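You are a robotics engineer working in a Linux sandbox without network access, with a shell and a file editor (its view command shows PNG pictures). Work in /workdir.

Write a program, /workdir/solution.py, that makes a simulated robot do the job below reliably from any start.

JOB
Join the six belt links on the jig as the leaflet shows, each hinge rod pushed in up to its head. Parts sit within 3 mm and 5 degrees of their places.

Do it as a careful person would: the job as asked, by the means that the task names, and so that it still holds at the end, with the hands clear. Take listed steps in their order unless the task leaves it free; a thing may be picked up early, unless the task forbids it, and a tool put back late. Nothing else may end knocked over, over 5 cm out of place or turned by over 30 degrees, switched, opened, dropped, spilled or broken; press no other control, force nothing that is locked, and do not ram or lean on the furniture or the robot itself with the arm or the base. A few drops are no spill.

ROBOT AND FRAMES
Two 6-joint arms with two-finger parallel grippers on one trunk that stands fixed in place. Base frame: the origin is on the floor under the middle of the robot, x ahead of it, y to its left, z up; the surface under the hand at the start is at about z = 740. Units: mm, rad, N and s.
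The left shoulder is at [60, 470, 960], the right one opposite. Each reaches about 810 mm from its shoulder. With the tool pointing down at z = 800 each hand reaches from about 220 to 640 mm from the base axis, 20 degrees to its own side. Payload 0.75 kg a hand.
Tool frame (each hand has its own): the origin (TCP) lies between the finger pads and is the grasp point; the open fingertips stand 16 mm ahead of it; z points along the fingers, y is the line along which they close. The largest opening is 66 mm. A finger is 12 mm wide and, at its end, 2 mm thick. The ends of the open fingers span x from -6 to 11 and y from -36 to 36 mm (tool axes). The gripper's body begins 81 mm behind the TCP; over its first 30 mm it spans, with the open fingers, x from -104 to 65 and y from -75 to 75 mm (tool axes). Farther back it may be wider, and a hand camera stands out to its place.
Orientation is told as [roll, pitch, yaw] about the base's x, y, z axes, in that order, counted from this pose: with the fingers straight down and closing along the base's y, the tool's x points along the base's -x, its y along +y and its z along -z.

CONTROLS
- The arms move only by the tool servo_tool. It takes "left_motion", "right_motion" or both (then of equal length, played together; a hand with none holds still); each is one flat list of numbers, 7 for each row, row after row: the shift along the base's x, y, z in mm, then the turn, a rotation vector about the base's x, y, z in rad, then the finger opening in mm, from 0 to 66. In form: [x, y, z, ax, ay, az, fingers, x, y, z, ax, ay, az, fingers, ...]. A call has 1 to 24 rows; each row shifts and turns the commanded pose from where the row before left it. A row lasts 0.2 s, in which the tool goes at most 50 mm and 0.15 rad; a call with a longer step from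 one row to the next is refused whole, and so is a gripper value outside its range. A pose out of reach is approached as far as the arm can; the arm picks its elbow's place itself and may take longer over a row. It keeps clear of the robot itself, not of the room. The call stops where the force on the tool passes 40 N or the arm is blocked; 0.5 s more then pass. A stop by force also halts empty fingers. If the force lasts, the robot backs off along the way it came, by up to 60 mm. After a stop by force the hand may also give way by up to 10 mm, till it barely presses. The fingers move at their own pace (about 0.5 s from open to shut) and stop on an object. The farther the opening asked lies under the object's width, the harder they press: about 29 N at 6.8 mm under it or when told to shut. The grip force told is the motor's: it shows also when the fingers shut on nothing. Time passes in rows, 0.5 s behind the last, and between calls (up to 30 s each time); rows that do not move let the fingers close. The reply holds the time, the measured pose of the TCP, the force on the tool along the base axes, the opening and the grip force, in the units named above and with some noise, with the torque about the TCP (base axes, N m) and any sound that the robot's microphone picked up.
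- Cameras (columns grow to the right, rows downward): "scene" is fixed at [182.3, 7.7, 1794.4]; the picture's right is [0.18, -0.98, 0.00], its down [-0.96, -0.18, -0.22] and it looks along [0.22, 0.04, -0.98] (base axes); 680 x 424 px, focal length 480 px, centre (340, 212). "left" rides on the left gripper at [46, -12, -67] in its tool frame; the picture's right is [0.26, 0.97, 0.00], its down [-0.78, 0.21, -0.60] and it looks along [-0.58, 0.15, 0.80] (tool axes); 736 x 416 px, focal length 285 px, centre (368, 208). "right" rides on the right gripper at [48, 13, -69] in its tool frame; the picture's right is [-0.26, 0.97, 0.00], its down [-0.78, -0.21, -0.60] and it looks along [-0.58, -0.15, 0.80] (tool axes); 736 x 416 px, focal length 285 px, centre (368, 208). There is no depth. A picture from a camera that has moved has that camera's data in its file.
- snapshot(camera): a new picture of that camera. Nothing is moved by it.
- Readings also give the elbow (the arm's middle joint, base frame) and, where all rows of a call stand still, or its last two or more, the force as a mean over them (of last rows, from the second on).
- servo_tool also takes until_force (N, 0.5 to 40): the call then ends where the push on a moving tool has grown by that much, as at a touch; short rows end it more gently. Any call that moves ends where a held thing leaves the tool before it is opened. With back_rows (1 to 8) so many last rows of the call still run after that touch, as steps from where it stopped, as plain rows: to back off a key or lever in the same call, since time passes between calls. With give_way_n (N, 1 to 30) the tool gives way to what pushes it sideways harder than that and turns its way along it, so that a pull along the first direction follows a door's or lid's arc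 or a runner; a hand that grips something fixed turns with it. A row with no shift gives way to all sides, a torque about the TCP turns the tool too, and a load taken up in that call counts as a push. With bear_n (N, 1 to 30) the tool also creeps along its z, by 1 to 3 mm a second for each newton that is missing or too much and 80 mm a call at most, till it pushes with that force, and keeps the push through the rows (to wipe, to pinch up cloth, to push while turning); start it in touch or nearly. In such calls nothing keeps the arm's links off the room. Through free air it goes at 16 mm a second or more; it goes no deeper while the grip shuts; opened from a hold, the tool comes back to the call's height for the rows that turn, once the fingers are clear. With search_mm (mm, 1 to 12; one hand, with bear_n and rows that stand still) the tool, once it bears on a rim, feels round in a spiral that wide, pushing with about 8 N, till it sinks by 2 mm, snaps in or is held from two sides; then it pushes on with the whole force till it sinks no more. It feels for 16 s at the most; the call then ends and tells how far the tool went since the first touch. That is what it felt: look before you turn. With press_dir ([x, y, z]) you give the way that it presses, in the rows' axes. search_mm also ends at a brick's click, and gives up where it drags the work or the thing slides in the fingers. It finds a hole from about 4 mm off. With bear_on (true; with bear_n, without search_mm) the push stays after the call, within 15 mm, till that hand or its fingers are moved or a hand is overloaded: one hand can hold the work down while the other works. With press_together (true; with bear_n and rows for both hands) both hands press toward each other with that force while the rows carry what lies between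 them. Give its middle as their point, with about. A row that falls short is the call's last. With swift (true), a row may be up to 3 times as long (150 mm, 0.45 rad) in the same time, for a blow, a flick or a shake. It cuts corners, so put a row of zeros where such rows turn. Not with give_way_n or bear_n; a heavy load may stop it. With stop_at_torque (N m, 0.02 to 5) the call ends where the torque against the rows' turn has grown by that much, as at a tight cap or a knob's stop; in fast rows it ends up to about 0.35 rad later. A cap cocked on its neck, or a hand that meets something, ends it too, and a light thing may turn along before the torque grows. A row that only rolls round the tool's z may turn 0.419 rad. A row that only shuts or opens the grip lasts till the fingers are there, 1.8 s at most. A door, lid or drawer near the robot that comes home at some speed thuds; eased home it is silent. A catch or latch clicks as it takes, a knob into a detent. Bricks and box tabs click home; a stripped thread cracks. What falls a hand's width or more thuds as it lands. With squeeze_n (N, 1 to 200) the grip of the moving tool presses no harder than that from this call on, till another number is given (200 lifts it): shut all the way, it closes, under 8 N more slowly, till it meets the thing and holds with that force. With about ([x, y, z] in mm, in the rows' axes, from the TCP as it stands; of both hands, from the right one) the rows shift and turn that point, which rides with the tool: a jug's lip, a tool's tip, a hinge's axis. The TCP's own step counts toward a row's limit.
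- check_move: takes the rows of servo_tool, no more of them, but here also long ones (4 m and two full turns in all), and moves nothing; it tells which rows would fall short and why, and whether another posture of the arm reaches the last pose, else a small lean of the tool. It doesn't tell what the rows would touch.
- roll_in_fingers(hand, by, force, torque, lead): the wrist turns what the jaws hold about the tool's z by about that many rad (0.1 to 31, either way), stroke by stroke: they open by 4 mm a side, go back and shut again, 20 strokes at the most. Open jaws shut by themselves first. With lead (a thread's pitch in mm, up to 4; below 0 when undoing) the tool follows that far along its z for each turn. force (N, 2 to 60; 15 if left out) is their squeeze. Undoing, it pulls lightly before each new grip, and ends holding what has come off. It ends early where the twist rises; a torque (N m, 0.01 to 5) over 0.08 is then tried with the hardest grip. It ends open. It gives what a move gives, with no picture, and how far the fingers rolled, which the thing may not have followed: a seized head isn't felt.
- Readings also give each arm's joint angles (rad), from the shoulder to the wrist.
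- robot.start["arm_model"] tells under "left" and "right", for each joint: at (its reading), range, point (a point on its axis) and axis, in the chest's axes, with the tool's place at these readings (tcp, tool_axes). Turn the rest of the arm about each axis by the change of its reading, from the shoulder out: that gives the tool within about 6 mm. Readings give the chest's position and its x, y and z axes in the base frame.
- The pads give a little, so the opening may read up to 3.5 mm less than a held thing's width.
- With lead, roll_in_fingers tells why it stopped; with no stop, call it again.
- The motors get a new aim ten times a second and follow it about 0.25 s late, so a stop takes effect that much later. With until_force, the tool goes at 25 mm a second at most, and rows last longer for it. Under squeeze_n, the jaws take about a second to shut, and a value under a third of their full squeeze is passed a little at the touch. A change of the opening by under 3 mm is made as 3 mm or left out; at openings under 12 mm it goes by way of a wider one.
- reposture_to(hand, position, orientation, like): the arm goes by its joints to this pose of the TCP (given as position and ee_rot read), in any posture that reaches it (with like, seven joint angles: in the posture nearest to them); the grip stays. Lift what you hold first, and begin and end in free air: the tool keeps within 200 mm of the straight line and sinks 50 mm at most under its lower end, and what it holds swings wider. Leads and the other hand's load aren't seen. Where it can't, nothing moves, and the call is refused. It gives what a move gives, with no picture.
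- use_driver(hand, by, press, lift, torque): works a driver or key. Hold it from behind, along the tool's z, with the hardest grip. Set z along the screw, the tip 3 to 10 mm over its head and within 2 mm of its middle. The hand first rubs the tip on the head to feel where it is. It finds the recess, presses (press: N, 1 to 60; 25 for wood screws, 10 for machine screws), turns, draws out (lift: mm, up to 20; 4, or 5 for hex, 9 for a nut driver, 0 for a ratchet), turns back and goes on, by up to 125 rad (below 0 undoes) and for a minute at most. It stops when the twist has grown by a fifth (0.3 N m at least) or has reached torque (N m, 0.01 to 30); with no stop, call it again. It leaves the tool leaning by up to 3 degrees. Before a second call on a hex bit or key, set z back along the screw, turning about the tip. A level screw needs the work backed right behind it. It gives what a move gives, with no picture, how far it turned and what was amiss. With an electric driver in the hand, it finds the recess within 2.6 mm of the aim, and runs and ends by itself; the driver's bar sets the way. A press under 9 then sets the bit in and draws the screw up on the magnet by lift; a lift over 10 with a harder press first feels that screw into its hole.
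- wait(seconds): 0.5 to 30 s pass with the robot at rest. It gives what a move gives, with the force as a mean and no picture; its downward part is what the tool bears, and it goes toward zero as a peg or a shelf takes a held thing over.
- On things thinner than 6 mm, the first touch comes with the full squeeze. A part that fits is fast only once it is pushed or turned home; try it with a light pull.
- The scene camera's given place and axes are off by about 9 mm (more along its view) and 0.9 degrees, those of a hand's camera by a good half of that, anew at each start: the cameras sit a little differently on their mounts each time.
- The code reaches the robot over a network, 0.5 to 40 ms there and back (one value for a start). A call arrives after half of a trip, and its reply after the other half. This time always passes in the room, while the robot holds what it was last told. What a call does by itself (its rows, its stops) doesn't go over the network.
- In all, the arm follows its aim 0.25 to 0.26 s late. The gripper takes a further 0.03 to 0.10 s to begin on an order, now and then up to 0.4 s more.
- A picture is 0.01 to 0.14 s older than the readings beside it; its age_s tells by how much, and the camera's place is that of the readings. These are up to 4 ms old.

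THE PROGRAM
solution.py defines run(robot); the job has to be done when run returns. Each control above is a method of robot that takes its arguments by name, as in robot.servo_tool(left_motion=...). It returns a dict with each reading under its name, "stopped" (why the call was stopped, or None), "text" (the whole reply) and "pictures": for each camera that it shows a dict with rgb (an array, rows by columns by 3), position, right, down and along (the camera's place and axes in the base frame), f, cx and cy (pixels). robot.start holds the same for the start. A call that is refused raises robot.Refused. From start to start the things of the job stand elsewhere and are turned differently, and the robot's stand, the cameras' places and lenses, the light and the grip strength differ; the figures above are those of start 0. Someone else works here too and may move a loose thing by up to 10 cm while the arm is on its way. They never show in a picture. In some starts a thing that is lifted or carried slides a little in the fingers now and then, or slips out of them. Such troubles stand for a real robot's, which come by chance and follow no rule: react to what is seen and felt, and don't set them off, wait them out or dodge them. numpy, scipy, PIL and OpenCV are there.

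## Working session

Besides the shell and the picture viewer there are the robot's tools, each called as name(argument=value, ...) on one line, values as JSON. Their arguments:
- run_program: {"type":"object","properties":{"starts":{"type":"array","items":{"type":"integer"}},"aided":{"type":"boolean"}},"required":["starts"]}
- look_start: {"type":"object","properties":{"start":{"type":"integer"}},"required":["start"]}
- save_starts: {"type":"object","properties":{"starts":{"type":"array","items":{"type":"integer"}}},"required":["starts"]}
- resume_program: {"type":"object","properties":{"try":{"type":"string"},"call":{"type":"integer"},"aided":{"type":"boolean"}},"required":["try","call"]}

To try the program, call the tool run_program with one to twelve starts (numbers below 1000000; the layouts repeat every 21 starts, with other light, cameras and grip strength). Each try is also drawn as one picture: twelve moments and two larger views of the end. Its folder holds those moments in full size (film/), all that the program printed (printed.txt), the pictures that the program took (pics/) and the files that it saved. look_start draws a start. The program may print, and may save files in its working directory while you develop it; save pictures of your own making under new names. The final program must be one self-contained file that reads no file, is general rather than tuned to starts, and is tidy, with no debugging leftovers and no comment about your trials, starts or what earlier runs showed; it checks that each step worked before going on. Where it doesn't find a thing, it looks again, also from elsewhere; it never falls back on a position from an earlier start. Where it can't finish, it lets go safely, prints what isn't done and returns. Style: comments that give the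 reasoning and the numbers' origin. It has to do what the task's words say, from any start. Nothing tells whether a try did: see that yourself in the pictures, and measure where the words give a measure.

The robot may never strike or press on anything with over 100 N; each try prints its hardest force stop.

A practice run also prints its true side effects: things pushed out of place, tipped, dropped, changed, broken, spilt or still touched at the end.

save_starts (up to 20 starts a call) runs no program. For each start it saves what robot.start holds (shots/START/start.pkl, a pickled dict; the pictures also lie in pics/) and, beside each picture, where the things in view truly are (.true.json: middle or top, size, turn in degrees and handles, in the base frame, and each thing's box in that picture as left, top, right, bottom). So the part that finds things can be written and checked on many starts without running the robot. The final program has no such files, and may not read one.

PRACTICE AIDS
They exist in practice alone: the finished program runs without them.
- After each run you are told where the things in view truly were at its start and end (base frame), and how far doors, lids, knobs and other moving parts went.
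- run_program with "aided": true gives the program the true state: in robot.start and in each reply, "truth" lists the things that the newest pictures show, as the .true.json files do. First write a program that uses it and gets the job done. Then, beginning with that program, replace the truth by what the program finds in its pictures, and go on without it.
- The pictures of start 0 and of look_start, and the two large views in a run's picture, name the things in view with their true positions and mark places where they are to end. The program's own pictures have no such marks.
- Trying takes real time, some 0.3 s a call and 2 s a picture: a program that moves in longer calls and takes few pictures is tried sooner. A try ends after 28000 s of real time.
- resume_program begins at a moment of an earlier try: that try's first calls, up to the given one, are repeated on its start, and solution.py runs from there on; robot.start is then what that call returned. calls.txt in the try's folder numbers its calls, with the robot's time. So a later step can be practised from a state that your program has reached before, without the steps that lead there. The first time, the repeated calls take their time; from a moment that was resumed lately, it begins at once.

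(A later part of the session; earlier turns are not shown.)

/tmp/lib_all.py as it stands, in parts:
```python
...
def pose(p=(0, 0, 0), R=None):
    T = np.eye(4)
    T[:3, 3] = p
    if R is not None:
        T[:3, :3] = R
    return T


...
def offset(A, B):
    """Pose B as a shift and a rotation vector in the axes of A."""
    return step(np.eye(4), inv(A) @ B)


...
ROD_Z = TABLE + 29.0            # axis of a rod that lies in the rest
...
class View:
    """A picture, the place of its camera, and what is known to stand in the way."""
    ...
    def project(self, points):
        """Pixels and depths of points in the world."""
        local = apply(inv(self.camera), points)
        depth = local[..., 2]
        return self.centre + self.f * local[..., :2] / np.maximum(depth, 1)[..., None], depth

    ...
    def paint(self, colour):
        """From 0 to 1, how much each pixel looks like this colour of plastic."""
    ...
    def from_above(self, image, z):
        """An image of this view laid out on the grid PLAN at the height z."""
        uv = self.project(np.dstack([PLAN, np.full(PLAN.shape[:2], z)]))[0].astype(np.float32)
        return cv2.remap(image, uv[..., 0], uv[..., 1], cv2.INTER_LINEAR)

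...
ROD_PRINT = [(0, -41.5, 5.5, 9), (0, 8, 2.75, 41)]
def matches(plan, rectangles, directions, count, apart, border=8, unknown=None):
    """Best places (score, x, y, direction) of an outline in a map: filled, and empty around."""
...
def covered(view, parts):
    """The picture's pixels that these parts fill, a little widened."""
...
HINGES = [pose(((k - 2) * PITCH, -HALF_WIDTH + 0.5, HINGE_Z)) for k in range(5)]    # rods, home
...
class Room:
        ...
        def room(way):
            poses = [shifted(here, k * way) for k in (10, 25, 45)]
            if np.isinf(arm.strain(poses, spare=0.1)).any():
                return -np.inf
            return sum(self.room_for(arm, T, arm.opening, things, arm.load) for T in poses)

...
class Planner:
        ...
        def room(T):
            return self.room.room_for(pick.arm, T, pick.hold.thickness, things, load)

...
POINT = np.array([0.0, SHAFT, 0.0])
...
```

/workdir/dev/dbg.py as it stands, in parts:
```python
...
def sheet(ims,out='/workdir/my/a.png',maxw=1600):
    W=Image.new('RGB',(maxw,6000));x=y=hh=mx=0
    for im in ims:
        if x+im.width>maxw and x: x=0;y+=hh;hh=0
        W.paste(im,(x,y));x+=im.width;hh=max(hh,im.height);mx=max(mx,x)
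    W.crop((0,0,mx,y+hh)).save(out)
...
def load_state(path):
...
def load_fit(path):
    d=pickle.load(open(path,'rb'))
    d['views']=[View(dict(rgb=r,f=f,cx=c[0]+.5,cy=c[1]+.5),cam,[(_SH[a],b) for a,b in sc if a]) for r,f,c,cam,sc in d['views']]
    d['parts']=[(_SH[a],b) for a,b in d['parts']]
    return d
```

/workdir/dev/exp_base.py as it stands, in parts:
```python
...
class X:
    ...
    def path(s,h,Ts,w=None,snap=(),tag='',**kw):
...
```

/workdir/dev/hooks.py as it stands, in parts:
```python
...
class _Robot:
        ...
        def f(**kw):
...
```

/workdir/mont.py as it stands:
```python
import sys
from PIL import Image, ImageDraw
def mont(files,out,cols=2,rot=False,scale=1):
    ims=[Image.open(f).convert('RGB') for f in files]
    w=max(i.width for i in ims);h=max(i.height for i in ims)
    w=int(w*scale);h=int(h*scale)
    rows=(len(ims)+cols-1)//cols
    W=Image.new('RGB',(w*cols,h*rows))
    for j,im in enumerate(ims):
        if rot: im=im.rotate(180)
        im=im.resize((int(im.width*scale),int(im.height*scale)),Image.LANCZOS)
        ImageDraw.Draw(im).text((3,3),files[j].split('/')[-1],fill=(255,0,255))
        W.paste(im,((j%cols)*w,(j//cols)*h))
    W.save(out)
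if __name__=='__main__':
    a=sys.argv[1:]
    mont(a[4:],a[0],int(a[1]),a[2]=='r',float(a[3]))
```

```bash
cd /workdir; cat > /tmp/a.py <<'E'
import sys,json; sys.path.insert(0,'dev')
from dbg import *
def pic(f):
    d=json.load(open(f[:-3]+'json')); d['rgb']=np.array(Image.open(f).convert('RGB')); return d
print(json.load(open('runs/017_start17/pics/352_scene.json')))
ims=[]
for s,n,c in ((17,352,309),(17,380,336),(26,451,404),(26,478,430),(31,432,385),(31,464,416)):
    v=View(pic(f'runs/017_start{s}/pics/{n}_scene.png')); room=load_state(f'runs/017_start{s}/state_{c}.pkl')
    uv=v.project(room.jig.T[:3,3]+(-110,-80,-45))[0].astype(int)
    crop=lambda a:a[uv[1]-50:uv[1]+40,uv[0]-60:uv[0]+70]
    ims.append(Image.fromarray(crop(v.rgb).astype('u1')).resize((390,270),Image.BICUBIC))
    ims.append(Image.fromarray((crop(v.paint('orange'))*255).astype('u1')).resize((390,270),Image.NEAREST))
    known=covered(v,[room.jig]+room.leaflet+room.belt)
    print(s,[np.round(m,2) for m in matches(v.from_above(v.paint('orange'),ROD_Z),ROD_PRINT,np.radians(np.arange(0,360,4)),8,12,unknown=v.from_above(known,ROD_Z))])
sheet(ims)
E
python /tmp/a.py
```

```text
{'position': [220.2, 182.0, 1880.1], 'right': [-0.3436, -0.9391, 0.0], 'down': [-0.9218, 0.3373, -0.1912], 'along': [0.1796, -0.0657, -0.9815], 'f': 484.0, 'cx': 340.0, 'cy': 212.0, 'age_s': 0.03}
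17 [array([   0.8 ,  468.  , -200.  ,    0.07]), array([   0.8 ,  472.  , -240.  ,    0.07]), array([   0.8 ,  474.  , -280.  ,    0.07]), array([   0.77,  468.  , -158.  ,    0.07]), array([   0.72,  456.  , -160.  ,    3.21]), array([   0.7 ,  462.  , -282.  ,    3.21]), array([   0.69,  460.  , -242.  ,    3.21]), array([   0.67,  486.  , -280.  ,    0.07])]
17 [array([   0.81,  466.  , -160.  ,    0.07]), array([   0.78,  470.  , -200.  ,    0.07]), array([   0.76,  472.  , -240.  ,    0.07]), array([   0.71,  460.  , -242.  ,    3.21]), array([   0.7 ,  458.  , -202.  ,    3.21]), array([   0.68,  454.  , -162.  ,    3.21]), array([   0.67,  478.  , -160.  ,    0.07]), array([   0.67,  484.  , -240.  ,    0.07])]
26 [array([   0.8 ,  466.  , -264.  ,    0.21]), array([   0.8 ,  482.  , -342.  ,    0.21]), array([   0.79,  494.  , -380.  ,    0.21]), array([   0.78,  476.  , -302.  ,    0.21]), array([   0.73,  454.  , -266.  ,    3.35]), array([   0.72,  482.  , -382.  ,    3.35]), array([   0.72,  464.  , -304.  ,    3.35]), array([   0.71,  470.  , -344.  ,    3.35])]
26 [array([   0.79,  482.  , -342.  ,    0.21]), array([   0.78,  494.  , -380.  ,    0.21]), array([   0.77,  472.  , -304.  ,    0.21]), array([   0.72,  482.  , -382.  ,    3.35]), array([   0.7 ,  470.  , -344.  ,    3.35]), array([   0.7 ,  460.  , -306.  ,    3.35]), array([   0.66,  494.  , -340.  ,    0.21]), array([   0.66,  484.  , -300.  ,    0.28])]
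31 [array([   0.81,  400.  , -190.  ,    0.21]), array([   0.8 ,  406.  , -230.  ,    0.21]), array([   0.79,  384.  , -112.  ,    0.21]), array([   0.78,  394.  , -150.  ,    0.21]), array([   0.73,  372.  , -114.  ,    3.35]), array([   0.73,  388.  , -192.  ,    3.35]), array([   0.72,  380.  , -154.  ,    3.35]), array([   0.7 ,  394.  , -232.  ,    3.35])]
31 [array([   0.8 ,  408.  , -230.  ,    0.21]), array([   0.8 ,  400.  , -190.  ,    0.21]), array([   0.79,  392.  , -152.  ,    0.21]), array([  0.73, 438.  ,  12.  ,   0.  ]), array([   0.72,  380.  , -154.  ,    3.35]), array([   0.71,  396.  , -232.  ,    3.35]), array([   0.7 ,  386.  , -194.  ,    3.35]), array([  0.69, 462.  ,  12.  ,   0.  ])]
```

View /workdir/my/a.png

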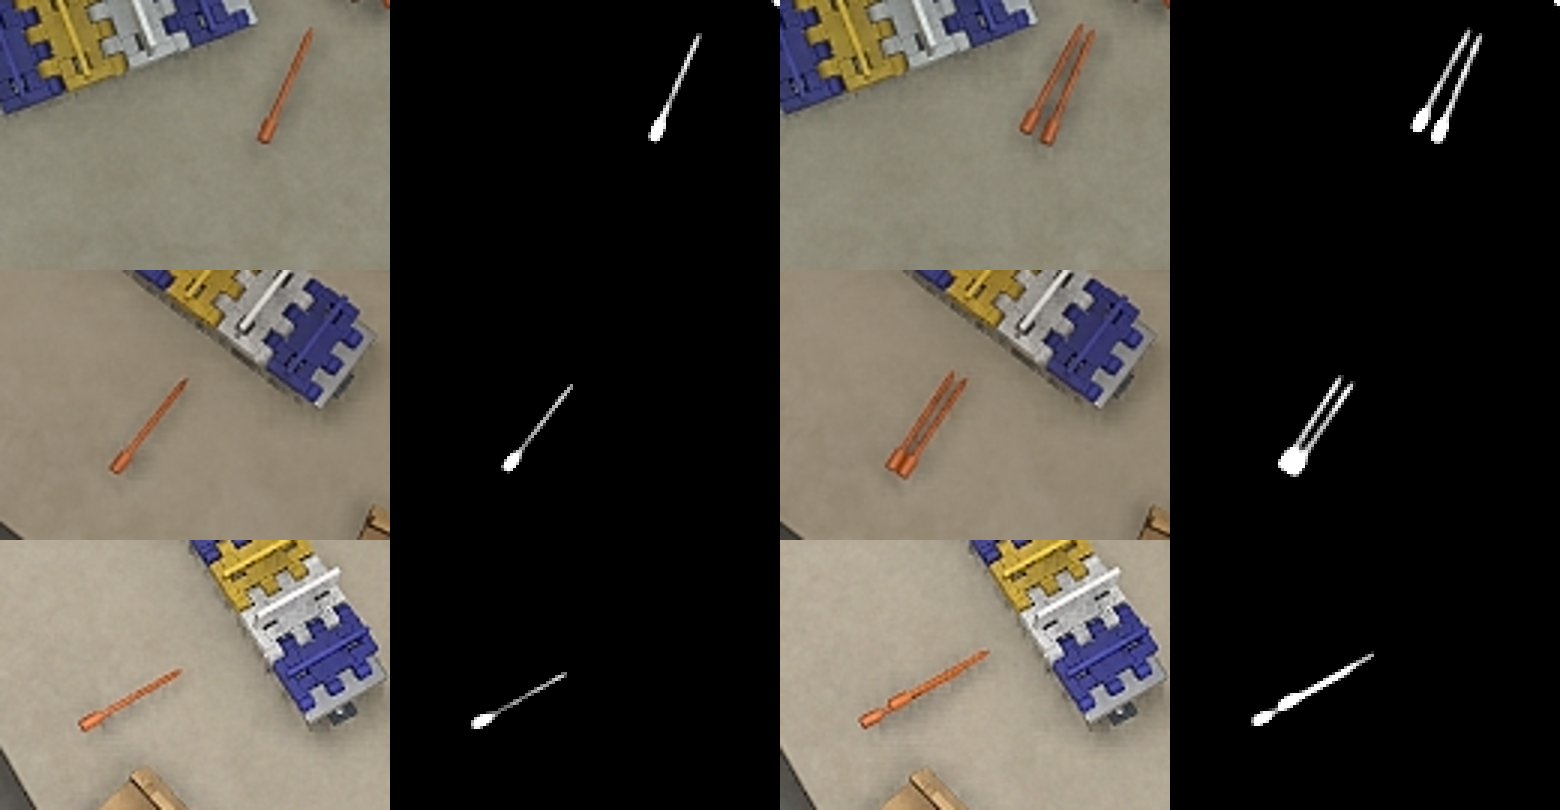

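```bash
cd /workdir; for s in 8 37; do echo == $s; grep -B11 -A0 "MISHAP the fingers" runs/017_start$s/log.txt | grep -v learn | cut -c1-215 | grep -E "TAKE|grip|MISHAP|look_cl|appr"; done; echo == 14; grep -B75 "MISHAP" runs/017_start14/log.txt | grep -v learn | grep -v sight_jig | cut -c1-215
```

```text
== 8
[307|678]     approach left ok=True n=1 miss [-0.9  2.1 -1. ] turn [0.5 0.5 0.1] lag [ 21.4 -12.2  -3.1  -6.4 -11.3  12.8] F [ 0.9 -1.7  1.4]
[309|683]     grip left 22.0 -> 22.0 miss before [-0.4  1.7 -5.2] F [-0.9  2.7  0.3]
[314|700] TAKE blue right cost 0.1 at [368.6  86.3 740. ] lean 28 tip [ 0.   8.  20.3] w 22.0 slide [0. 0. 0.] way [-0. -0. -1.]
[319|722]     fit85 look_closely sc 0.69 n 319 mv [-0.3  0.8 -1.7][ 0.2 -0.2 -0.7] sd [0.1 0.3 0.3][0.4 0.2 0.1]
[320|724]     approach right ok=True n=1 miss [-2.9  0.6 -1.9] turn [-0.2  0.1 -0.1] lag [  3.8   1.8 -18.4 -20.1  11.9  17.7] F [1.  1.8 2.7]
[322|725]     fit86 look_closely sc 0.68 n 366 mv [0.2 0.5 0.4][-0.3  0.1 -0.1] sd [0.1 0.2 0.2][0.2 0.1 0.1]
[322|725]     fit87 look_closely sc 0.62 n 688 mv [-0.1 -0.1 -0. ][-0.1 -0.1  0.1] sd [0.  0.1 0.1][0.2 0.1 0.1]
[324|730]     approach right ok=True n=2 miss [-0.6  0.1  0.3] turn [-0.  -0.1  0. ] lag [  6.9   3.8 -24.2 -11.1  15.9  11. ] F [-0.1 -1.5  2.9]
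[327|734]     grip right 0 -> 0.0 miss before [-0.4 -0.2 -0.8] F [0.  0.2 2.1]
[328|736]     grip right 22.0 -> 22.0 miss before [-0.2  0.2  0.5] F [-1.1 -1.7  1.8]
[329|738] MISHAP the fingers have missed the part ['run', 'work', 'move_a_link', 'take', 'take']
== 37
[42|116] TAKE white left cost 6.2 at [621.9  41.1 740. ] lean 41 tip [  0.  -15.   36.9] w 28.0 slide [0. 0. 0.] way [-0. -0. -1.]
[47|140]     fit9 look_closely sc 0.81 n 216 mv [ 2.6  0.2 -1. ][ 0.1 -0.7  0.2] sd [0.1 0.3 0.4][0.2 0.2 0.2]
[48|143]     approach left ok=True n=1 miss [ 1.2 -0.8 -0.3] turn [-0.4 -0.5  0.2] lag [  2.7 -16.3  17.  -11.4 -40.   10.9] F [-2.5  1.4  2.3]
[50|144]     fit10 look_closely sc 0.80 n 278 mv [-0.2 -0.1  0.1][0.1 0.1 0. ] sd [0.1 0.2 0.2][0.2 0.2 0.1]
[50|144]     fit11 look_closely sc 0.79 n 494 mv [ 0.1  0.  -0. ][-0.  -0.1  0. ] sd [0.1 0.1 0.2][0.1 0.1 0.1]
[51|146]     approach left ok=True n=1 miss [-0.1 -0.6 -0.5] turn [-0.1 -0.4  0.2] lag [  2.7 -16.3  17.  -11.4 -40.   10.9] F [0.  0.4 2.9]
[54|150]     grip left 0 -> 8.8 miss before [ 0.7 -1.9  0.7] F [-4.   2.   7.9]
[55|152]     grip left 28.0 -> 27.6 miss before [-2.8 -0.2 -5.1] F [ 1.7 -1.3  1.1]
[56|154] MISHAP the fingers have missed the part ['run', 'work', 'move_a_link', 'take', 'take']
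[316|716] TAKE white left cost 5.3 at [671.3  89.4 740. ] lean 41 tip [  0.  -15.   36.9] w 28.0 slide [0. 0. 0.] way [-0. -0. -1.]
[321|734]     fit76 look_closely sc 0.81 n 245 mv [-0.5  0.5 -0.9][-0.2 -0.8  0.8] sd [0.1 0.2 0.2][0.2 0.1 0.1]
[324|741]     approach left ok=True n=3 miss [ 1.  -0.4  0.8] turn [-0.1 -0.2  0.2] lag [  3.3   3.9 -15.8   3.2  16.7  -1.9] F [-2.2  0.7  2.9]
[326|742]     fit77 look_closely sc 0.75 n 284 mv [ 0.5 -0.3  0.3][-0.3 -0.2  0.1] sd [0.1 0.2 0.2][0.2 0.2 0.1]
[326|742]     fit78 look_closely sc 0.68 n 526 mv [-0.5  0.4  0.1][ 0.4  0.2 -0.1] sd [0.1 0.1 0.2][0.1 0.1 0.1]
[327|745]     approach left ok=True n=1 miss [ 1.  -0.   0.3] turn [ 0.2 -0.2 -0.1] lag [  3.3   3.9 -15.8   3.2  16.7  -1.9] F [-2.7  1.   2.1]
[331|750]     grip left 0 -> 9.4 miss before [ 0.6 -0.1  0.6] F [-3.3  1.   7.5]
[332|751]     grip left 28.0 -> 27.6 miss before [-2.   1.1 -4.1] F [ 2.  -0.3  1.6]
[333|753] MISHAP the fingers have missed the part ['run', 'work', 'move_a_link', 'take', 'take']
[340|768] TAKE white left cost 5.2 at [673.1  87.2 740. ] lean 36 tip [ 0.   0.  36.9] w 28.0 slide [0. 0. 0.] way [-0. -0. -1.]
[345|786]     fit79 look_closely sc 0.83 n 208 mv [-0.  -0.1 -0.4][-0.3  0.1  0.8] sd [0.2 0.3 0.4][0.4 0.1 0.2]
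[346|789]     approach left ok=True n=1 miss [-1.3 -0.1 -1.4] turn [ 0.   0.3 -0. ] lag [  7.6   2.3 -14.6  -2.7  10.2   5.1] F [-0.9  0.   3. ]
[348|790]     fit80 look_closely sc 0.78 n 240 mv [ 0.5 -0.2  0.2][ 0.  -0.3  0.1] sd [0.1 0.2 0.2][0.1 0.2 0.1]
[348|790]     fit81 look_closely sc 0.71 n 447 mv [-0.2  0.2  0.1][ 0.1  0.  -0.2] sd [0.1 0.2 0.2][0.1 0.1 0.1]
[349|793]     approach left ok=True n=1 miss [-1.9 -0.5 -0.8] turn [0.  0.3 0. ] lag [  7.6   2.3 -14.6  -2.7  10.2   5.1] F [-0.4 -0.5  2.7]
[353|798]     grip left 0 -> 9.8 miss before [-1.5 -1.1 -1. ] F [-4.2  3.4  7.1]
[354|799]     grip left 28.0 -> 27.6 miss before [-1.6  0.  -1.8] F [-6.6  5.   1.9]
[355|801] MISHAP the fingers have missed the part ['run', 'work', 'move_a_link', 'take', 'take']
== 14
[578|1231]     fit204 check_hinge sc 0.14 n 113 mv [-0.1  1.6  0.1][-0.8  0.  -0.7] sd [0.5 2.  0.5][1.3 0.  1.4]
[586|1255]     approach left ok=True n=2 miss [ 0.7 -0.3 -0. ] turn [-0.2 -0.3 -0.4] lag [ 13.7   3.8   5.9  -3.3 -29.1   2.2] F [-4.3  7.9  2.2]
[590|1259]     fit207 check_hinge sc 0.80 n 39 mv [ 0.1 -0.2 -0.1][ 0.3 -0.  -0.2] sd [0.4 0.3 0.4][1.5 0.  1.4]
[590|1259]     fit208 check_hinge sc 0.80 n 39 mv [ 0.1 12.8 -0.1][ 0.4 -0.  -0.1] sd [0.4 0.3 0.4][1.3 0.  1.3]
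[590|1259]     fit209 check_hinge sc 0.33 n 50 mv [-0.3  7.8  0.3][-0.9  0.  -0.8] sd [0.4 0.5 0.4][1.4 0.  1.5]
[590|1259]     fit210 check_hinge sc 0.34 n 50 mv [-0.1 20.7  0.1][-0.5 -0.  -0.2] sd [0.5 0.5 0.5][1.3 0.  1.4]
[590|1259]     fit211 check_hinge sc 0.20 n 54 mv [-0.2 -1.8  0.2][-0.2  0.  -0.2] sd [0.4 0.8 0.4][1.5 0.  1.5]
[590|1259]     fit212 check_hinge sc 0.22 n 52 mv [-0.3  1.5  0.3][-0.8 -0.  -0.7] sd [0.5 5.9 0.4][1.4 0.  1.4]
[590|1259]     fit213 check_hinge sc 0.24 n 55 mv [-0.3  2.1  0.3][-1.2  0.  -1.1] sd [0.4 5.8 0.4][1.3 0.  1.4]
[598|1290] SURVEY belt 6 hinged [0, 1, 2, 3] links [] rods 1
[598|1290] TAKE orange right cost 2.3 at [ 424.4 -274.7  769. ] lean 41 tip [ 0.  -6.8 -5. ] w 22.0 slide [0. 0. 0.] way [-0. -0. -1.]
[603|1308]     fit214 look_closely sc 0.78 n 120 mv [ 0.8 -0.4  3.3][-0.9  0.  -0.9] sd [0.2 1.3 1.2][0.4 0.  0.1]
[604|1310]     approach right ok=True n=1 miss [2.  1.1 0. ] turn [ 0.1 -0.4 -0.1] lag [  2.3  55.9 -20.3 -37.2   0.8  50. ] F [0.3 0.  2.5]
[606|1311]     fit215 look_closely sc 0.80 n 118 mv [-0.7 -1.3  0.1][0.3 0.  0. ] sd [0.1 1.  0.5][0.2 0.  0.1]
[606|1311]     fit216 look_closely sc 0.65 n 237 mv [ 0.3  1.  -0.6][ 0.1  0.  -0.1] sd [0.1 0.5 0.4][0.2 0.  0.1]
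[608|1317]     approach right ok=True n=2 miss [ 0.4 -0.4  0.7] turn [-0.1 -0.1 -0. ] lag [ -2.4  66.9 -29.9 -52.    2.   68.5] F [0.5 0.7 1.9]
[613|1322]     grip right 0 -> 9.5 miss before [ 1.1 -0.   1.7] F [-1.9 -2.5  2.2]
[627|1348]     fit221 check_rod_in_hand sc 0.88 n 147 mv [ 0.4  2.1 -1.6][-0.  -0.  -1.1] sd [0.3 0.2 0.2][0.4 0.  0.4]
[631|1358]     approach right ok=True n=4 miss [-0.6 -0.7 -0.6] turn [-0.1  0.3 -0.2] lag [ -3.1  41.6 -41.   -1.3  -4.2  12. ] F [-2.3 -6.1  1.8]
[635|1361]     fit224 check_rod_in_hand sc 0.89 n 144 mv [ 0.1 -0.1  0.6][ 0.3 -0.   0.4] sd [0.2 0.2 0.2][0.3 0.  0.4]
[636|1364]     approach right ok=True n=1 miss [-0.7 -0.2 -0. ] turn [ 0.1  0.2 -0.1] lag [ -3.1  41.6 -41.   -1.3  -4.2  12. ] F [-3.  -5.4  2.4]
[640|1366]     fit227 check_rod_in_hand sc 0.90 n 144 mv [-0.2  0.1  0.4][-0.3 -0.  -0. ] sd [0.2 0.2 0.2][0.4 0.  0.4]
[645|1370]     fit230 check_rod_in_hand sc 0.90 n 139 mv [-0.1 -0.3  0.3][ 0.3 -0.   0. ] sd [0.2 0.3 0.2][0.4 0.  0.4]
[647|1374]     approach right ok=True n=1 miss [-1.1 -0.9 -0.2] turn [ 0.2  0.2 -0.1] lag [ -3.1  41.6 -41.   -1.3  -4.2  12. ] F [-1.9 -5.8  2.5]
[651|1376]     fit233 check_rod_in_hand sc 0.90 n 143 mv [ 0.1  0.2 -0.2][-0.2 -0.  -0.2] sd [0.2 0.3 0.2][0.3 0.  0.4]
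[656|1380]     fit236 check_rod_in_hand sc 0.92 n 139 mv [-0.1  0.   0. ][ 0.2 -0.   0. ] sd [0.2 0.3 0.2][0.3 0.  0.4]
[658|1384]     approach right ok=True n=1 miss [ 0.  -0.3 -1.3] turn [-0.1  0.1 -0.1] lag [ -3.1  41.6 -41.   -1.3  -4.2  12. ] F [-2.2 -6.4  3.4]
[662|1386]     fit239 check_rod_in_hand sc 0.87 n 146 mv [ 0.3  0.1 -0.6][ 0.  -0.  -0.1] sd [0.2 0.2 0.2][0.3 0.  0.4]
[664|1392]     approach right ok=True n=2 miss [0.6 0.3 0.6] turn [-0.2 -0.   0. ] lag [ -3.9  38.6 -37.    1.   -6.8  13.7] F [-2.2 -5.7  1.8]
[668|1394]     fit242 check_rod_in_hand sc 0.90 n 144 mv [ 0.1  0.  -0.2][-0.1 -0.  -0. ] sd [0.2 0.2 0.2][0.3 0.  0.3]
[673|1399]     fit245 check_rod_in_hand sc 0.90 n 139 mv [-0.4 -0.2  0.8][-0.  -0.   0.1] sd [0.2 0.3 0.2][0.4 0.  0.4]
[674|1401] MISHAP the rod doesn't go into its hinge ['run', 'run', 'work', 'move_a_rod', 'thread']
```

```bash
cd /workdir; cat > /tmp/a.py <<'E'
import sys,json; sys.path.insert(0,'dev')
from dbg import *
room=load_state('runs/017_start14/state_598.pkl'); home=room.jig.T@HINGES[4]
for n in (221,224,227,230,233,236,239,242,245):
    d=load_fit(f'runs/017_start14/f{n}.pkl'); T=d['move']@d['parts'][0][1]
    o=offset(home,T@pose(POINT)); print(n,o[:3],np.degrees(o[3:]))
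for s in (8,11,12,13,15,18,37):
    room=load_state(sorted(glob.glob(f'runs/017_start{s}/state_*.pkl'))[0]); out=[]
    for f in sorted(glob.glob(f'runs/017_start{s}/f*.pkl')):
        d=pickle.load(open(f,'rb'))
        if d['who']=='check_rod_in_hand':
            T=d['move']@d['parts'][0][1]; o=min((offset(room.jig.T@H,T@pose(POINT)) for H in HINGES),key=lambda o:abs(o[0]))
            if o[1]>-2: out.append(o[:3].round(1).tolist())
    print(s,out)
E
python /tmp/a.py; sed -n '640,646p' runs/017_start14/calls.txt; python mont.py my/a.png 2 n 0.55 runs/017_start14/f230a.jpg runs/017_start14/f230b.jpg runs/017_start14/f245a.jpg runs/017_start14/f245b.jpg
```

```text
221 [  4.18 -26.15  -3.41] [ 1.52 -0.16 -1.97]
224 [-1.27 -5.53  1.26] [0.62 0.11 0.54]
227 [-0.75 -5.09  0.11] [-0.08 -0.04  0.03]
230 [-6.62  0.6  -0.6 ] [0.06 0.19 0.72]
233 [-0.81 -4.73 -0.16] [ 0.06 -0.24 -0.13]
236 [-5.32  0.93 -2.11] [-0.03  0.22  0.6 ]
239 [-1.12 -5.69  0.44] [0.15 0.15 0.08]
242 [ 0.56 -6.68 -0.76] [-0.1   0.27 -0.04]
245 [-5.68  0.84 -1.46] [-0.35  0.41  0.49]
8 [[-0.7, 9.2, 0.5], [-0.7, 8.9, -0.1], [-0.8, 9.3, 0.8], [-0.1, 9.7, 0.1], [-0.3, 9.2, -0.2]]
11 [[0.4, 9.0, -0.2], [-0.7, 10.1, 0.1], [0.5, 7.7, -0.0], [-0.3, 8.3, -0.5], [0.4, 9.0, 0.5]]
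12 [[-0.8, 9.5, 1.1], [-0.1, 10.2, -0.5], [-0.6, 7.5, -0.9], [1.1, 7.9, 0.3], [-1.7, 2.3, 0.2], [-0.9, 8.2, 0.2]]
13 [[-0.3, 9.2, -0.1], [-1.3, 9.0, 0.6], [-0.8, 6.5, 0.3], [-1.1, 10.0, 0.6], [-1.2, 9.2, 0.3]]
15 [[-0.7, 7.1, -0.1], [0.8, 8.3, -0.2], [0.1, 9.1, -0.1], [-3.0, -0.3, -3.5], [-0.6, 8.8, 0.0], [-1.3, 7.9, 0.6]]
18 [[0.8, 9.6, -0.2], [-0.2, 8.7, 0.1], [-0.2, 7.4, 0.0], [0.6, 8.2, -0.1], [-0.5, 8.3, -0.7]]
37 [[0.3, 9.5, -0.9], [-1.1, 8.2, 0.5], [-0.4, 5.9, -0.6], [-0.6, 8.3, -0.1], [-0.0, 8.9, 0.5]]
640 1365.8 s snapshot
641 1367.6 s servo_tool
642 1368.7 s wait
643 1368.7 s snapshot
644 1369.9 s wait
645 1369.9 s snapshot
646 1371.8 s servo_tool
```

View /workdir/my/a.png

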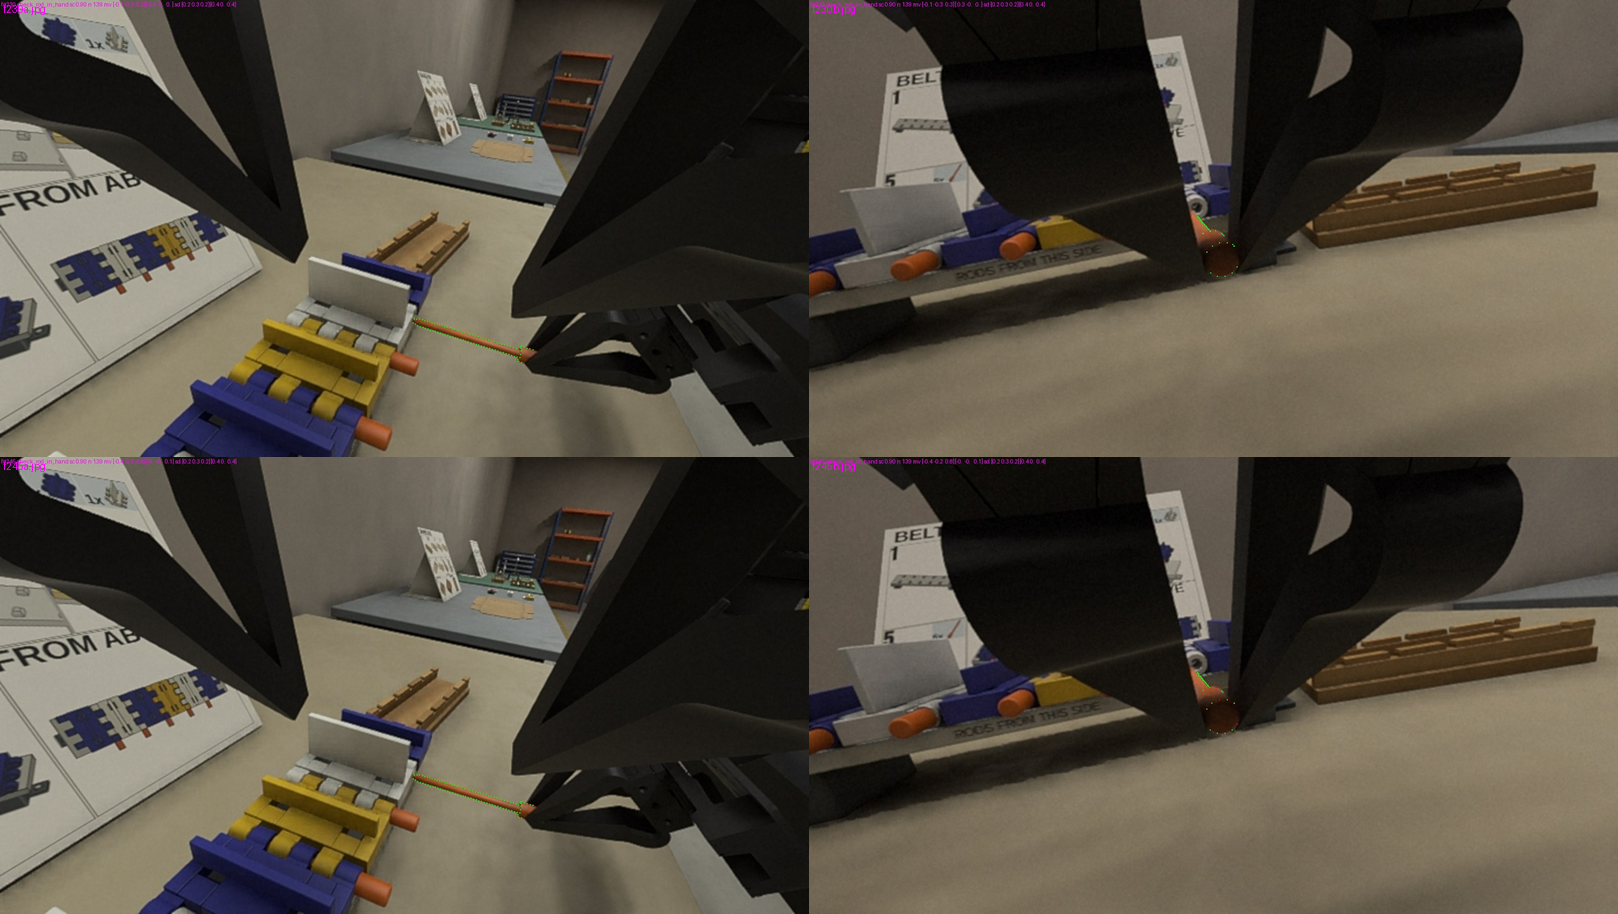

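```bash
cd /workdir; ls; wc -l src/*.py dev/*; cat dev/build.sh; cat src/10_base.py src/20_shapes.py
```

```text
crop.py
dev
mont.py
my
ortho.py
pics
runs
shots
solution.py
src
start0
    91 src/10_base.py
   275 src/20_shapes.py
   249 src/30_view.py
   120 src/40_scene.py
   218 src/50_arm.py
   237 src/60_room.py
   252 src/70_plan.py
    52 src/75_rodplan.py
   153 src/80_links.py
   163 src/85_rods.py
    55 src/95_run.py
     5 dev/build.sh
    45 dev/dbg.py
    34 dev/exp1.py
    26 dev/exp2.py
    20 dev/exp3.py
    28 dev/exp_base.py
    17 dev/exp_body.py
    62 dev/fing.py
   101 dev/hooks.py
    30 dev/kin.py
    39 dev/plan_test.py
     8 dev/resume_rods.py
    19 dev/rodplan_test.py
    19 dev/t.py
    20 dev/t2.py
   161 dev/vis0.py
  2499 total
#!/bin/bash
# build.sh [extra files]: development build with hooks;  build.sh final: the clean file
cd /workdir
if [ "$1" = final ]; then cat src/*.py > solution.py; else cat src/*.py dev/hooks.py "$@" > solution.py; fi
python -m py_compile solution.py && echo built; rm -rf __pycache__
import itertools

import cv2
import numpy as np
from scipy.optimize import least_squares
from scipy.spatial import ConvexHull
from scipy.spatial.transform import Rotation

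HANDS = ("left", "right")
UP = np.array([0.0, 0.0, 1.0])
TABLE = 740.0                   # height of the work surface, from the task


class Mishap(Exception):
    """A step went wrong; the things have to be looked at anew."""


# ---------------------------------------------------------------- poses

def rot(axis, angle):
    c, s = np.cos(angle), np.sin(angle)
    i, j = {"x": (1, 2), "y": (2, 0), "z": (0, 1)}[axis]
    R = np.eye(3)
    R[i, i], R[i, j], R[j, i], R[j, j] = c, -s, s, c
    return R


def pose(p=(0, 0, 0), R=None):
    T = np.eye(4)
    T[:3, 3] = p
    if R is not None:
        T[:3, :3] = R
    return T


def inv(T):
    return pose(-T[:3, :3].T @ T[:3, 3], T[:3, :3].T)


def apply(T, points):
    return np.asarray(points, float) @ T[:3, :3].T + T[:3, 3]


def twist(x):
    """The pose of a shift x[:3] and a rotation vector x[3:]."""
    return pose(x[:3], Rotation.from_rotvec(x[3:]).as_matrix())


def step(A, B):
    """Shift and rotation vector, both in the outer frame, that lead from pose A to B."""
    turn = Rotation.from_matrix(B[:3, :3] @ A[:3, :3].T).as_rotvec()
    return np.r_[B[:3, 3] - A[:3, 3], turn]


def offset(A, B):
    """Pose B as a shift and a rotation vector in the axes of A."""
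    return step(np.eye(4), inv(A) @ B)


def shifted(T, by):
    return pose(by) @ T


def nudged(T, by):
    """The pose after a step as step() gives it."""
    return pose(T[:3, 3] + by[:3], Rotation.from_rotvec(by[3:]).as_matrix() @ T[:3, :3])


def between(A, B, count):
    """So many poses on the straight way from A to B, the last of them B."""
    return [nudged(A, step(A, B) * k / count) for k in range(1, count + 1)]


def wrap(angle):
    return (angle + np.pi) % (2 * np.pi) - np.pi


def norm(v):
    return float(np.linalg.norm(v))


def heading(T):
    """Direction of a part's long (y) axis over the table."""
    return np.arctan2(T[1, 1], T[0, 1])


def flat(x, y, z, direction):
    """A level pose whose y axis points in this direction."""
    return pose((x, y, z), rot("z", direction - np.pi / 2))


# ---------------------------------------------------------------- shapes

def box(x, y, z):
    """The corners of a box with these ranges."""
    return np.array(list(itertools.product(x, y, z)), float)


def convex(corners):
    """A solid as its faces' planes, and the middle and radius of a ball around it."""
    corners = np.array(corners, float)
    planes = np.unique(ConvexHull(corners).equations.round(6), axis=0)
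    middle = corners.mean(0)
    return planes, middle, np.linalg.norm(corners - middle, axis=1).max()


def wire(corners, gap):
    """Points along the twelve edges of a solid whose corners are listed like a box's."""
    pairs = [(corners[i], corners[i + bit]) for i in range(8) for bit in (1, 2, 4) if not i & bit]
    points = [np.linspace(a, b, int(norm(b - a) / gap) + 2) for a, b in pairs]
    return np.unique(np.concatenate(points).round(3), axis=0)


class Shape:
    """A part as the cameras see it: points on its edges, and solids that hide things."""

    def __init__(self, colour=None):
        self.colour = colour
        self.edges = np.zeros((0, 4, 3))    # point, tangent, normals of the two faces
        self.rounds = []                    # cones along y, whose outline depends on the view
        self.solids = []
        self.bulk = []                      # a few coarser solids, to keep clear of
        self.skin = np.zeros((0, 3))        # points on these, for when the part is carried

    def solid(self, corners):
        self.solids.append(convex(corners))

    def keep_off(self, x, y, z):
        self.bulk.append(convex(box(x, y, z)))
        self.skin = np.r_[self.skin, wire(box(x, y, z), 10)]

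    def line(self, a, b, n1, n2, gap=2.5):
        a, b = np.array(a, float), np.array(b, float)
        count = max(1, round(norm(b - a) / gap))
        rows = [(a + (b - a) * (k + 0.5) / count, (b - a) / norm(b - a), n1, n2)
                for k in range(count)]
        self.edges = np.concatenate([self.edges, rows])

    def block(self, x, y, low, z0, z1, top=None, foot=True, gap=2.5):
        """An upright block of half sizes low, tapering to the half sizes top."""
        top = top or low
        signs = ((-1, -1), (1, -1), (1, 1), (-1, 1))
        lo = np.array([(x + a * low[0], y + b * low[1], z0) for a, b in signs], float)
        hi = np.array([(x + a * top[0], y + b * top[1], z1) for a, b in signs], float)
        sides = np.cross(np.roll(lo, -1, 0) - lo, hi - lo)
        for i in range(4):
            self.line(hi[i - 1], hi[i], sides[i - 1], (0, 0, 1), gap)
            self.line(lo[i], hi[i], sides[i - 1], sides[i], gap)
            if foot:
                self.line(lo[i - 1], lo[i], sides[i - 1], (0, 0, -1), gap)
        self.solid(np.r_[lo, hi])

    def ring(self, x, y, z, radius, face, bore=False):
        """A circle round the y direction on an end face that looks along face * y."""
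        rows = []
        for a in (np.arange(14) + 0.5) * 2 * np.pi / 14:
            out, end = np.array([np.cos(a), 0, np.sin(a)]), (0, face, 0)
            rows.append(((x, y, z) + radius * out, (-out[2], 0, out[0]), end, end if bore else out))
        self.edges = np.concatenate([self.edges, rows])

    def cone(self, x, z, y0, y1, r0, r1):
        self.rounds.append((x, z, y0, y1, r0, r1))
        self.solid([(x + r * np.cos(a), y, z + r * np.sin(a))
                    for y, r in ((y0, r0), (y1, r1)) for a in np.arange(10) * np.pi / 5])

    def outline(self, eye):
        """Points and tangents of the edges that face an eye (given in the part's frame)."""
        facing = (np.einsum("nkj,nj->nk", self.edges[:, 2:], eye - self.edges[:, 0]) > 0).any(1)
        points, tangents = [self.edges[facing, 0]], [self.edges[facing, 1]]
        for x, z, y0, y1, r0, r1 in self.rounds:
            slope = (r1 - r0) / (y1 - y0)
            cosine = (r0 + slope * (eye[1] - y0)) / max(np.hypot(eye[0] - x, eye[2] - z), 1e-6)
            if abs(cosine) >= 1:
                continue
            y = np.arange(y0 + 1, y1, 2.0)
            r = r0 + slope * (y - y0)
            for side in (-1, 1):
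                a = np.arctan2(eye[2] - z, eye[0] - x) + side * np.arccos(cosine)
                points.append(np.c_[x + r * np.cos(a), y, z + r * np.sin(a)])
                tangents.append(np.tile((slope * np.cos(a), 1, slope * np.sin(a)), (len(y), 1)))
        return np.concatenate(points), np.concatenate(tangents)

    def hides(self, eye, points):
        """Which points lie behind this part for the eye (all in the part's frame)."""
        hidden = np.zeros(len(points), bool)
        rays = points - eye
        units = rays / np.linalg.norm(rays, axis=1)[:, None]
        for planes, middle, radius in self.solids:
            to = middle - eye
            near = np.flatnonzero(~hidden & (to @ to - (units @ to) ** 2 < radius ** 2))
            if len(near):
                # The solid is taken 0.2 mm small, so that it doesn't hide its own edges.
                rate = rays[near] @ planes[:, :3].T
                cut = -(planes[:, :3] @ eye + planes[:, 3] + 0.2) / np.where(rate == 0, 1e-9, rate)
                enters = np.where(rate < 0, cut, 0).max(1)
                hidden[near] = enters < np.minimum(np.where(rate >= 0, cut, 1).min(1), 1)
        return hidden


class Thing:
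    """A shape at a pose; it unpacks like the pairs that Fit and clearance take."""

    def __init__(self, shape, T):
        self.shape, self.T = shape, T

    def __iter__(self):
        return iter((self.shape, self.T))


# All sizes of parts were measured by fitting these shapes to close pictures of them.
# Links and jig: x runs along the belt, y along the hinges away from the robot, z up.
PITCH = 50.0                    # from hinge to hinge
HINGE_Z = 7.0                   # hinge axis over a link's underside
BODY_Z = 14.0                   # a link's body; its rib stands on it
HALF_WIDTH = 42.0               # from a link's middle to its end faces
RIB_TOP = {"blue": 29.0, "yellow": 29.0, "white": 50.0}
JIG_Z = TABLE + 45.0            # top of the jig's plate
TOOTH_Z = 9.0
HEAD, HEAD_RADIUS, SHAFT = 18.0, 5.5, 83.0
ROD_Z = TABLE + 29.0            # axis of a rod that lies in the rest
# The leaflet, from left to right: its steps 2 to 4 set these down, step 5 adds the rods.
BELT = ("blue", "white", "blue", "yellow", "white", "blue")


def link_shape(colour):
    """Three knuckles a side, staggered so that the link is the same after half a turn."""
    s = Shape(colour)
    s.block(0, 0, (16.9, HALF_WIDTH), 0, BODY_Z)
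    s.block(0, 0, (2.2, 40), BODY_Z, RIB_TOP[colour])
    for side, y in itertools.product((-1, 1), (-35.4, -7.1, 21.2)):
        x, y = side * PITCH / 2, side * y
        s.cone(x, HINGE_Z, y - 6.1, y + 6.1, 7.1, 7.1)
        s.solid(box((side * 16, x), (y - 6.1, y + 6.1), (0.7, 13.3)))
        for face in (-1, 1):
            s.ring(x, y + 6.1 * face, HINGE_Z, 7.1, face)
            s.ring(x, y + 6.1 * face, HINGE_Z, 3.9, face, bore=True)
            s.line((side * 17, y + 6.1 * face, 13.3), (side * 22, y + 6.1 * face, 13.3),
                   (0, 0, 1), (0, face, 0))
    s.keep_off((-32, 32), (-HALF_WIDTH, HALF_WIDTH), (0, BODY_Z))
    s.keep_off((-2.2, 2.2), (-40, 40), (BODY_Z, RIB_TOP[colour]))
    return s


def jig_shape():
    """A plate on two legs, with a pair of tapered teeth for each link."""
    s = Shape()
    s.block(0, 0, (164, 39), -11.8, 0, gap=3)
    for k, y in itertools.product(range(6), (-26, 26)):
        s.block((k - 2.5) * PITCH, y, (5.6, 6.6), 0, 5, gap=4)
        s.block((k - 2.5) * PITCH, y, (5.6, 6.6), 5, TOOTH_Z, (3.6, 4.6), foot=False, gap=4)
    for x in (-140, 140):
        s.solid(box((x - 12, x + 12), (-20, 20), (-45, -12)))
        s.keep_off((x - 12, x + 12), (-20, 20), (-45, -12))
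        s.keep_off((x, x * 1.22), (-12, 12), (-45, -38))        # the leg's foot
    s.keep_off((-164, 164), (-39, 39), (-12, 0))
    s.keep_off((-131, 131), (-32, 32), (0, TOOTH_Z))
    return s


def rod_shape():
    """Its origin is at the head's shoulder, and y runs to the point."""
    s = Shape("orange")
    s.cone(0, 0, -HEAD + 0.4, 0, 5.4, 5.4)
    s.cone(0, 0, 0, SHAFT - 6.5, 2.75, 2.75)
    s.cone(0, 0, SHAFT - 6.5, SHAFT, 2.75, 1.1)
    s.ring(0, -HEAD + 0.4, 0, 5.3, -1)
    s.ring(0, 0, 0, 5.3, 1)
    s.ring(0, SHAFT, 0, 1.1, 1)
    s.keep_off((-HEAD_RADIUS, HEAD_RADIUS), (-HEAD, 0), (-HEAD_RADIUS, HEAD_RADIUS))
    s.keep_off((-2.7, 2.7), (0, SHAFT), (-2.7, 2.7))
    return s


END_FOR_END = pose((0, SHAFT - HEAD, 0), rot("z", np.pi))


def lying(x, y, direction):
    """A rod on the table: it rests on its head's shoulder and on the end of its shaft."""
    return flat(x, y, TABLE + HEAD_RADIUS, direction) @ pose(R=rot("x", -2.75 / 76.5))


def leaflet_shape():
    """An A3 sheet that leans back on a prop; the origin is the middle of its lower edge."""
    s = Shape()
    corners = [(-210, 0, 1), (210, 0, 1), (210, 140, 263), (-210, 140, 263)]
    for k in range(4):
        s.line(corners[k - 1], corners[k], (0, -1, 0.5), (0, -1, 0.5), 8)
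    s.solid(corners + [(-210, 193, 0), (210, 193, 0)])
    s.bulk.append(convex(corners + [(-210, 193, 0), (210, 193, 0)]))
    return s


def rest_shape():
    """The rods' rest, as an obstacle only."""
    s = Shape()
    s.keep_off((-100, 100), (-32, 32), (0, 31))
    s.keep_off((-100, 100), (-40, 40), (0, 12))
    return s


# A finger in the tool frame, with y counted outward from half the opening: a wedge, and the
# round root behind it. Triangulated from the hand cameras' pictures at two openings.
FINGER_TIP = np.array([4.7, 0.0, 16.0])
FINGER_WEDGE = np.array([(9.6, 0, 16), (-0.3, 0, 16), (9.6, 1.7, 16), (-0.3, 1.7, 16),
                         (19.3, 5.7, -35.5), (-19.1, 5.2, -35.5),
                         (19.7, 24.8, -35.5), (-19.1, 24.8, -35.5)])
FINGER_ROOT = np.array([(x, y, z) for x, z in ((19, -35), (26, -43), (27, -52), (21, -59),
                                               (11, -81), (-30, -81), (-19, -35))
                        for y in (-0.11 * (z - 16), 28)])


def finger_shape(side, grow=0.0):
    """The finger on this side of the tool's y; grow widens it as a thing that hides others."""
    s = Shape()
    for corners in (FINGER_WEDGE, FINGER_ROOT):
        spread = [c + grow * np.array(d) for c in corners
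                  for d in itertools.product((-1, 1), repeat=3)]
        s.solid(np.array(spread) * (1, side, 1))
    w = FINGER_WEDGE * (1, side, 1)
    front, back, inner, outer = (1, 0, 0.18), (-1, 0, 0.2), (0, -side, -0.1), (0, side, 0.45)
    s.line(w[0], w[1], inner, inner, 1.0)
    s.line(w[1], w[5], inner, back, 1.5)
    s.line(w[0], w[4], inner, front, 1.5)
    s.line(w[2], w[6], outer, front, 1.5)
    s.bulk = s.solids
    return s


LINKS = {colour: link_shape(colour) for colour in RIB_TOP}
JIG, ROD, LEAFLET, REST = jig_shape(), rod_shape(), leaflet_shape(), rest_shape()
FINGERS = {side: finger_shape(side) for side in (-1, 1)}
FINGER_SHADES = {side: finger_shape(side, grow=1.2) for side in (-1, 1)}


def fingers(tool, width, shapes=FINGER_SHADES):
    return [(shapes[side], tool @ pose((0, side * width / 2, 0))) for side in (-1, 1)]


# The rest of a gripper, as the other hand's camera shows it: the fingers' rail, the motors,
# the box on the far side, and the camera (on its place for either hand).
GRIPPER_BOXES = [box((-24, 24), (-75, 75), (-100, -66)), box((-35, 35), (-35, 35), (-230, -100)),
                 box((-110, -25), (-25, 25), (-137, -92)), box((24, 65), (-24, 24), (-92, -70))]
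GRIPPER = Shape()
GRIPPER.solids = GRIPPER.bulk = [convex(corners) for corners in GRIPPER_BOXES]
# The beam that carries the arms, in the base frame: there check_move begins to refuse.
BEAM = Shape()
BEAM.keep_off((0, 168), (-800, 800), (TABLE, 830))
BODY_SKIN = np.concatenate([wire(corners, 14) for corners in GRIPPER_BOXES])
FINGER_SKIN = np.r_[wire(FINGER_WEDGE, 6), wire(box((-27, 26), (5, 28), (-66, -42)), 12)]


def finger_skin(width):
    finger = FINGER_SKIN + (0, width / 2, 0)
    return np.r_[finger, finger * (1, -1, 1)]


def clearance(points, parts, enough=40.0):
    """How far the points stay from these parts, at least; more than enough isn't told."""
    least = enough
    for shape, T in parts:
        local = (points - T[:3, 3]) @ T[:3, :3]
        for planes, middle, radius in shape.bulk:
            near = local[((local - middle) ** 2).sum(1) < (radius + enough) ** 2]
            if len(near):
                least = min(least, (near @ planes[:, :3].T + planes[:, 3]).max(1).min())
    return least
```

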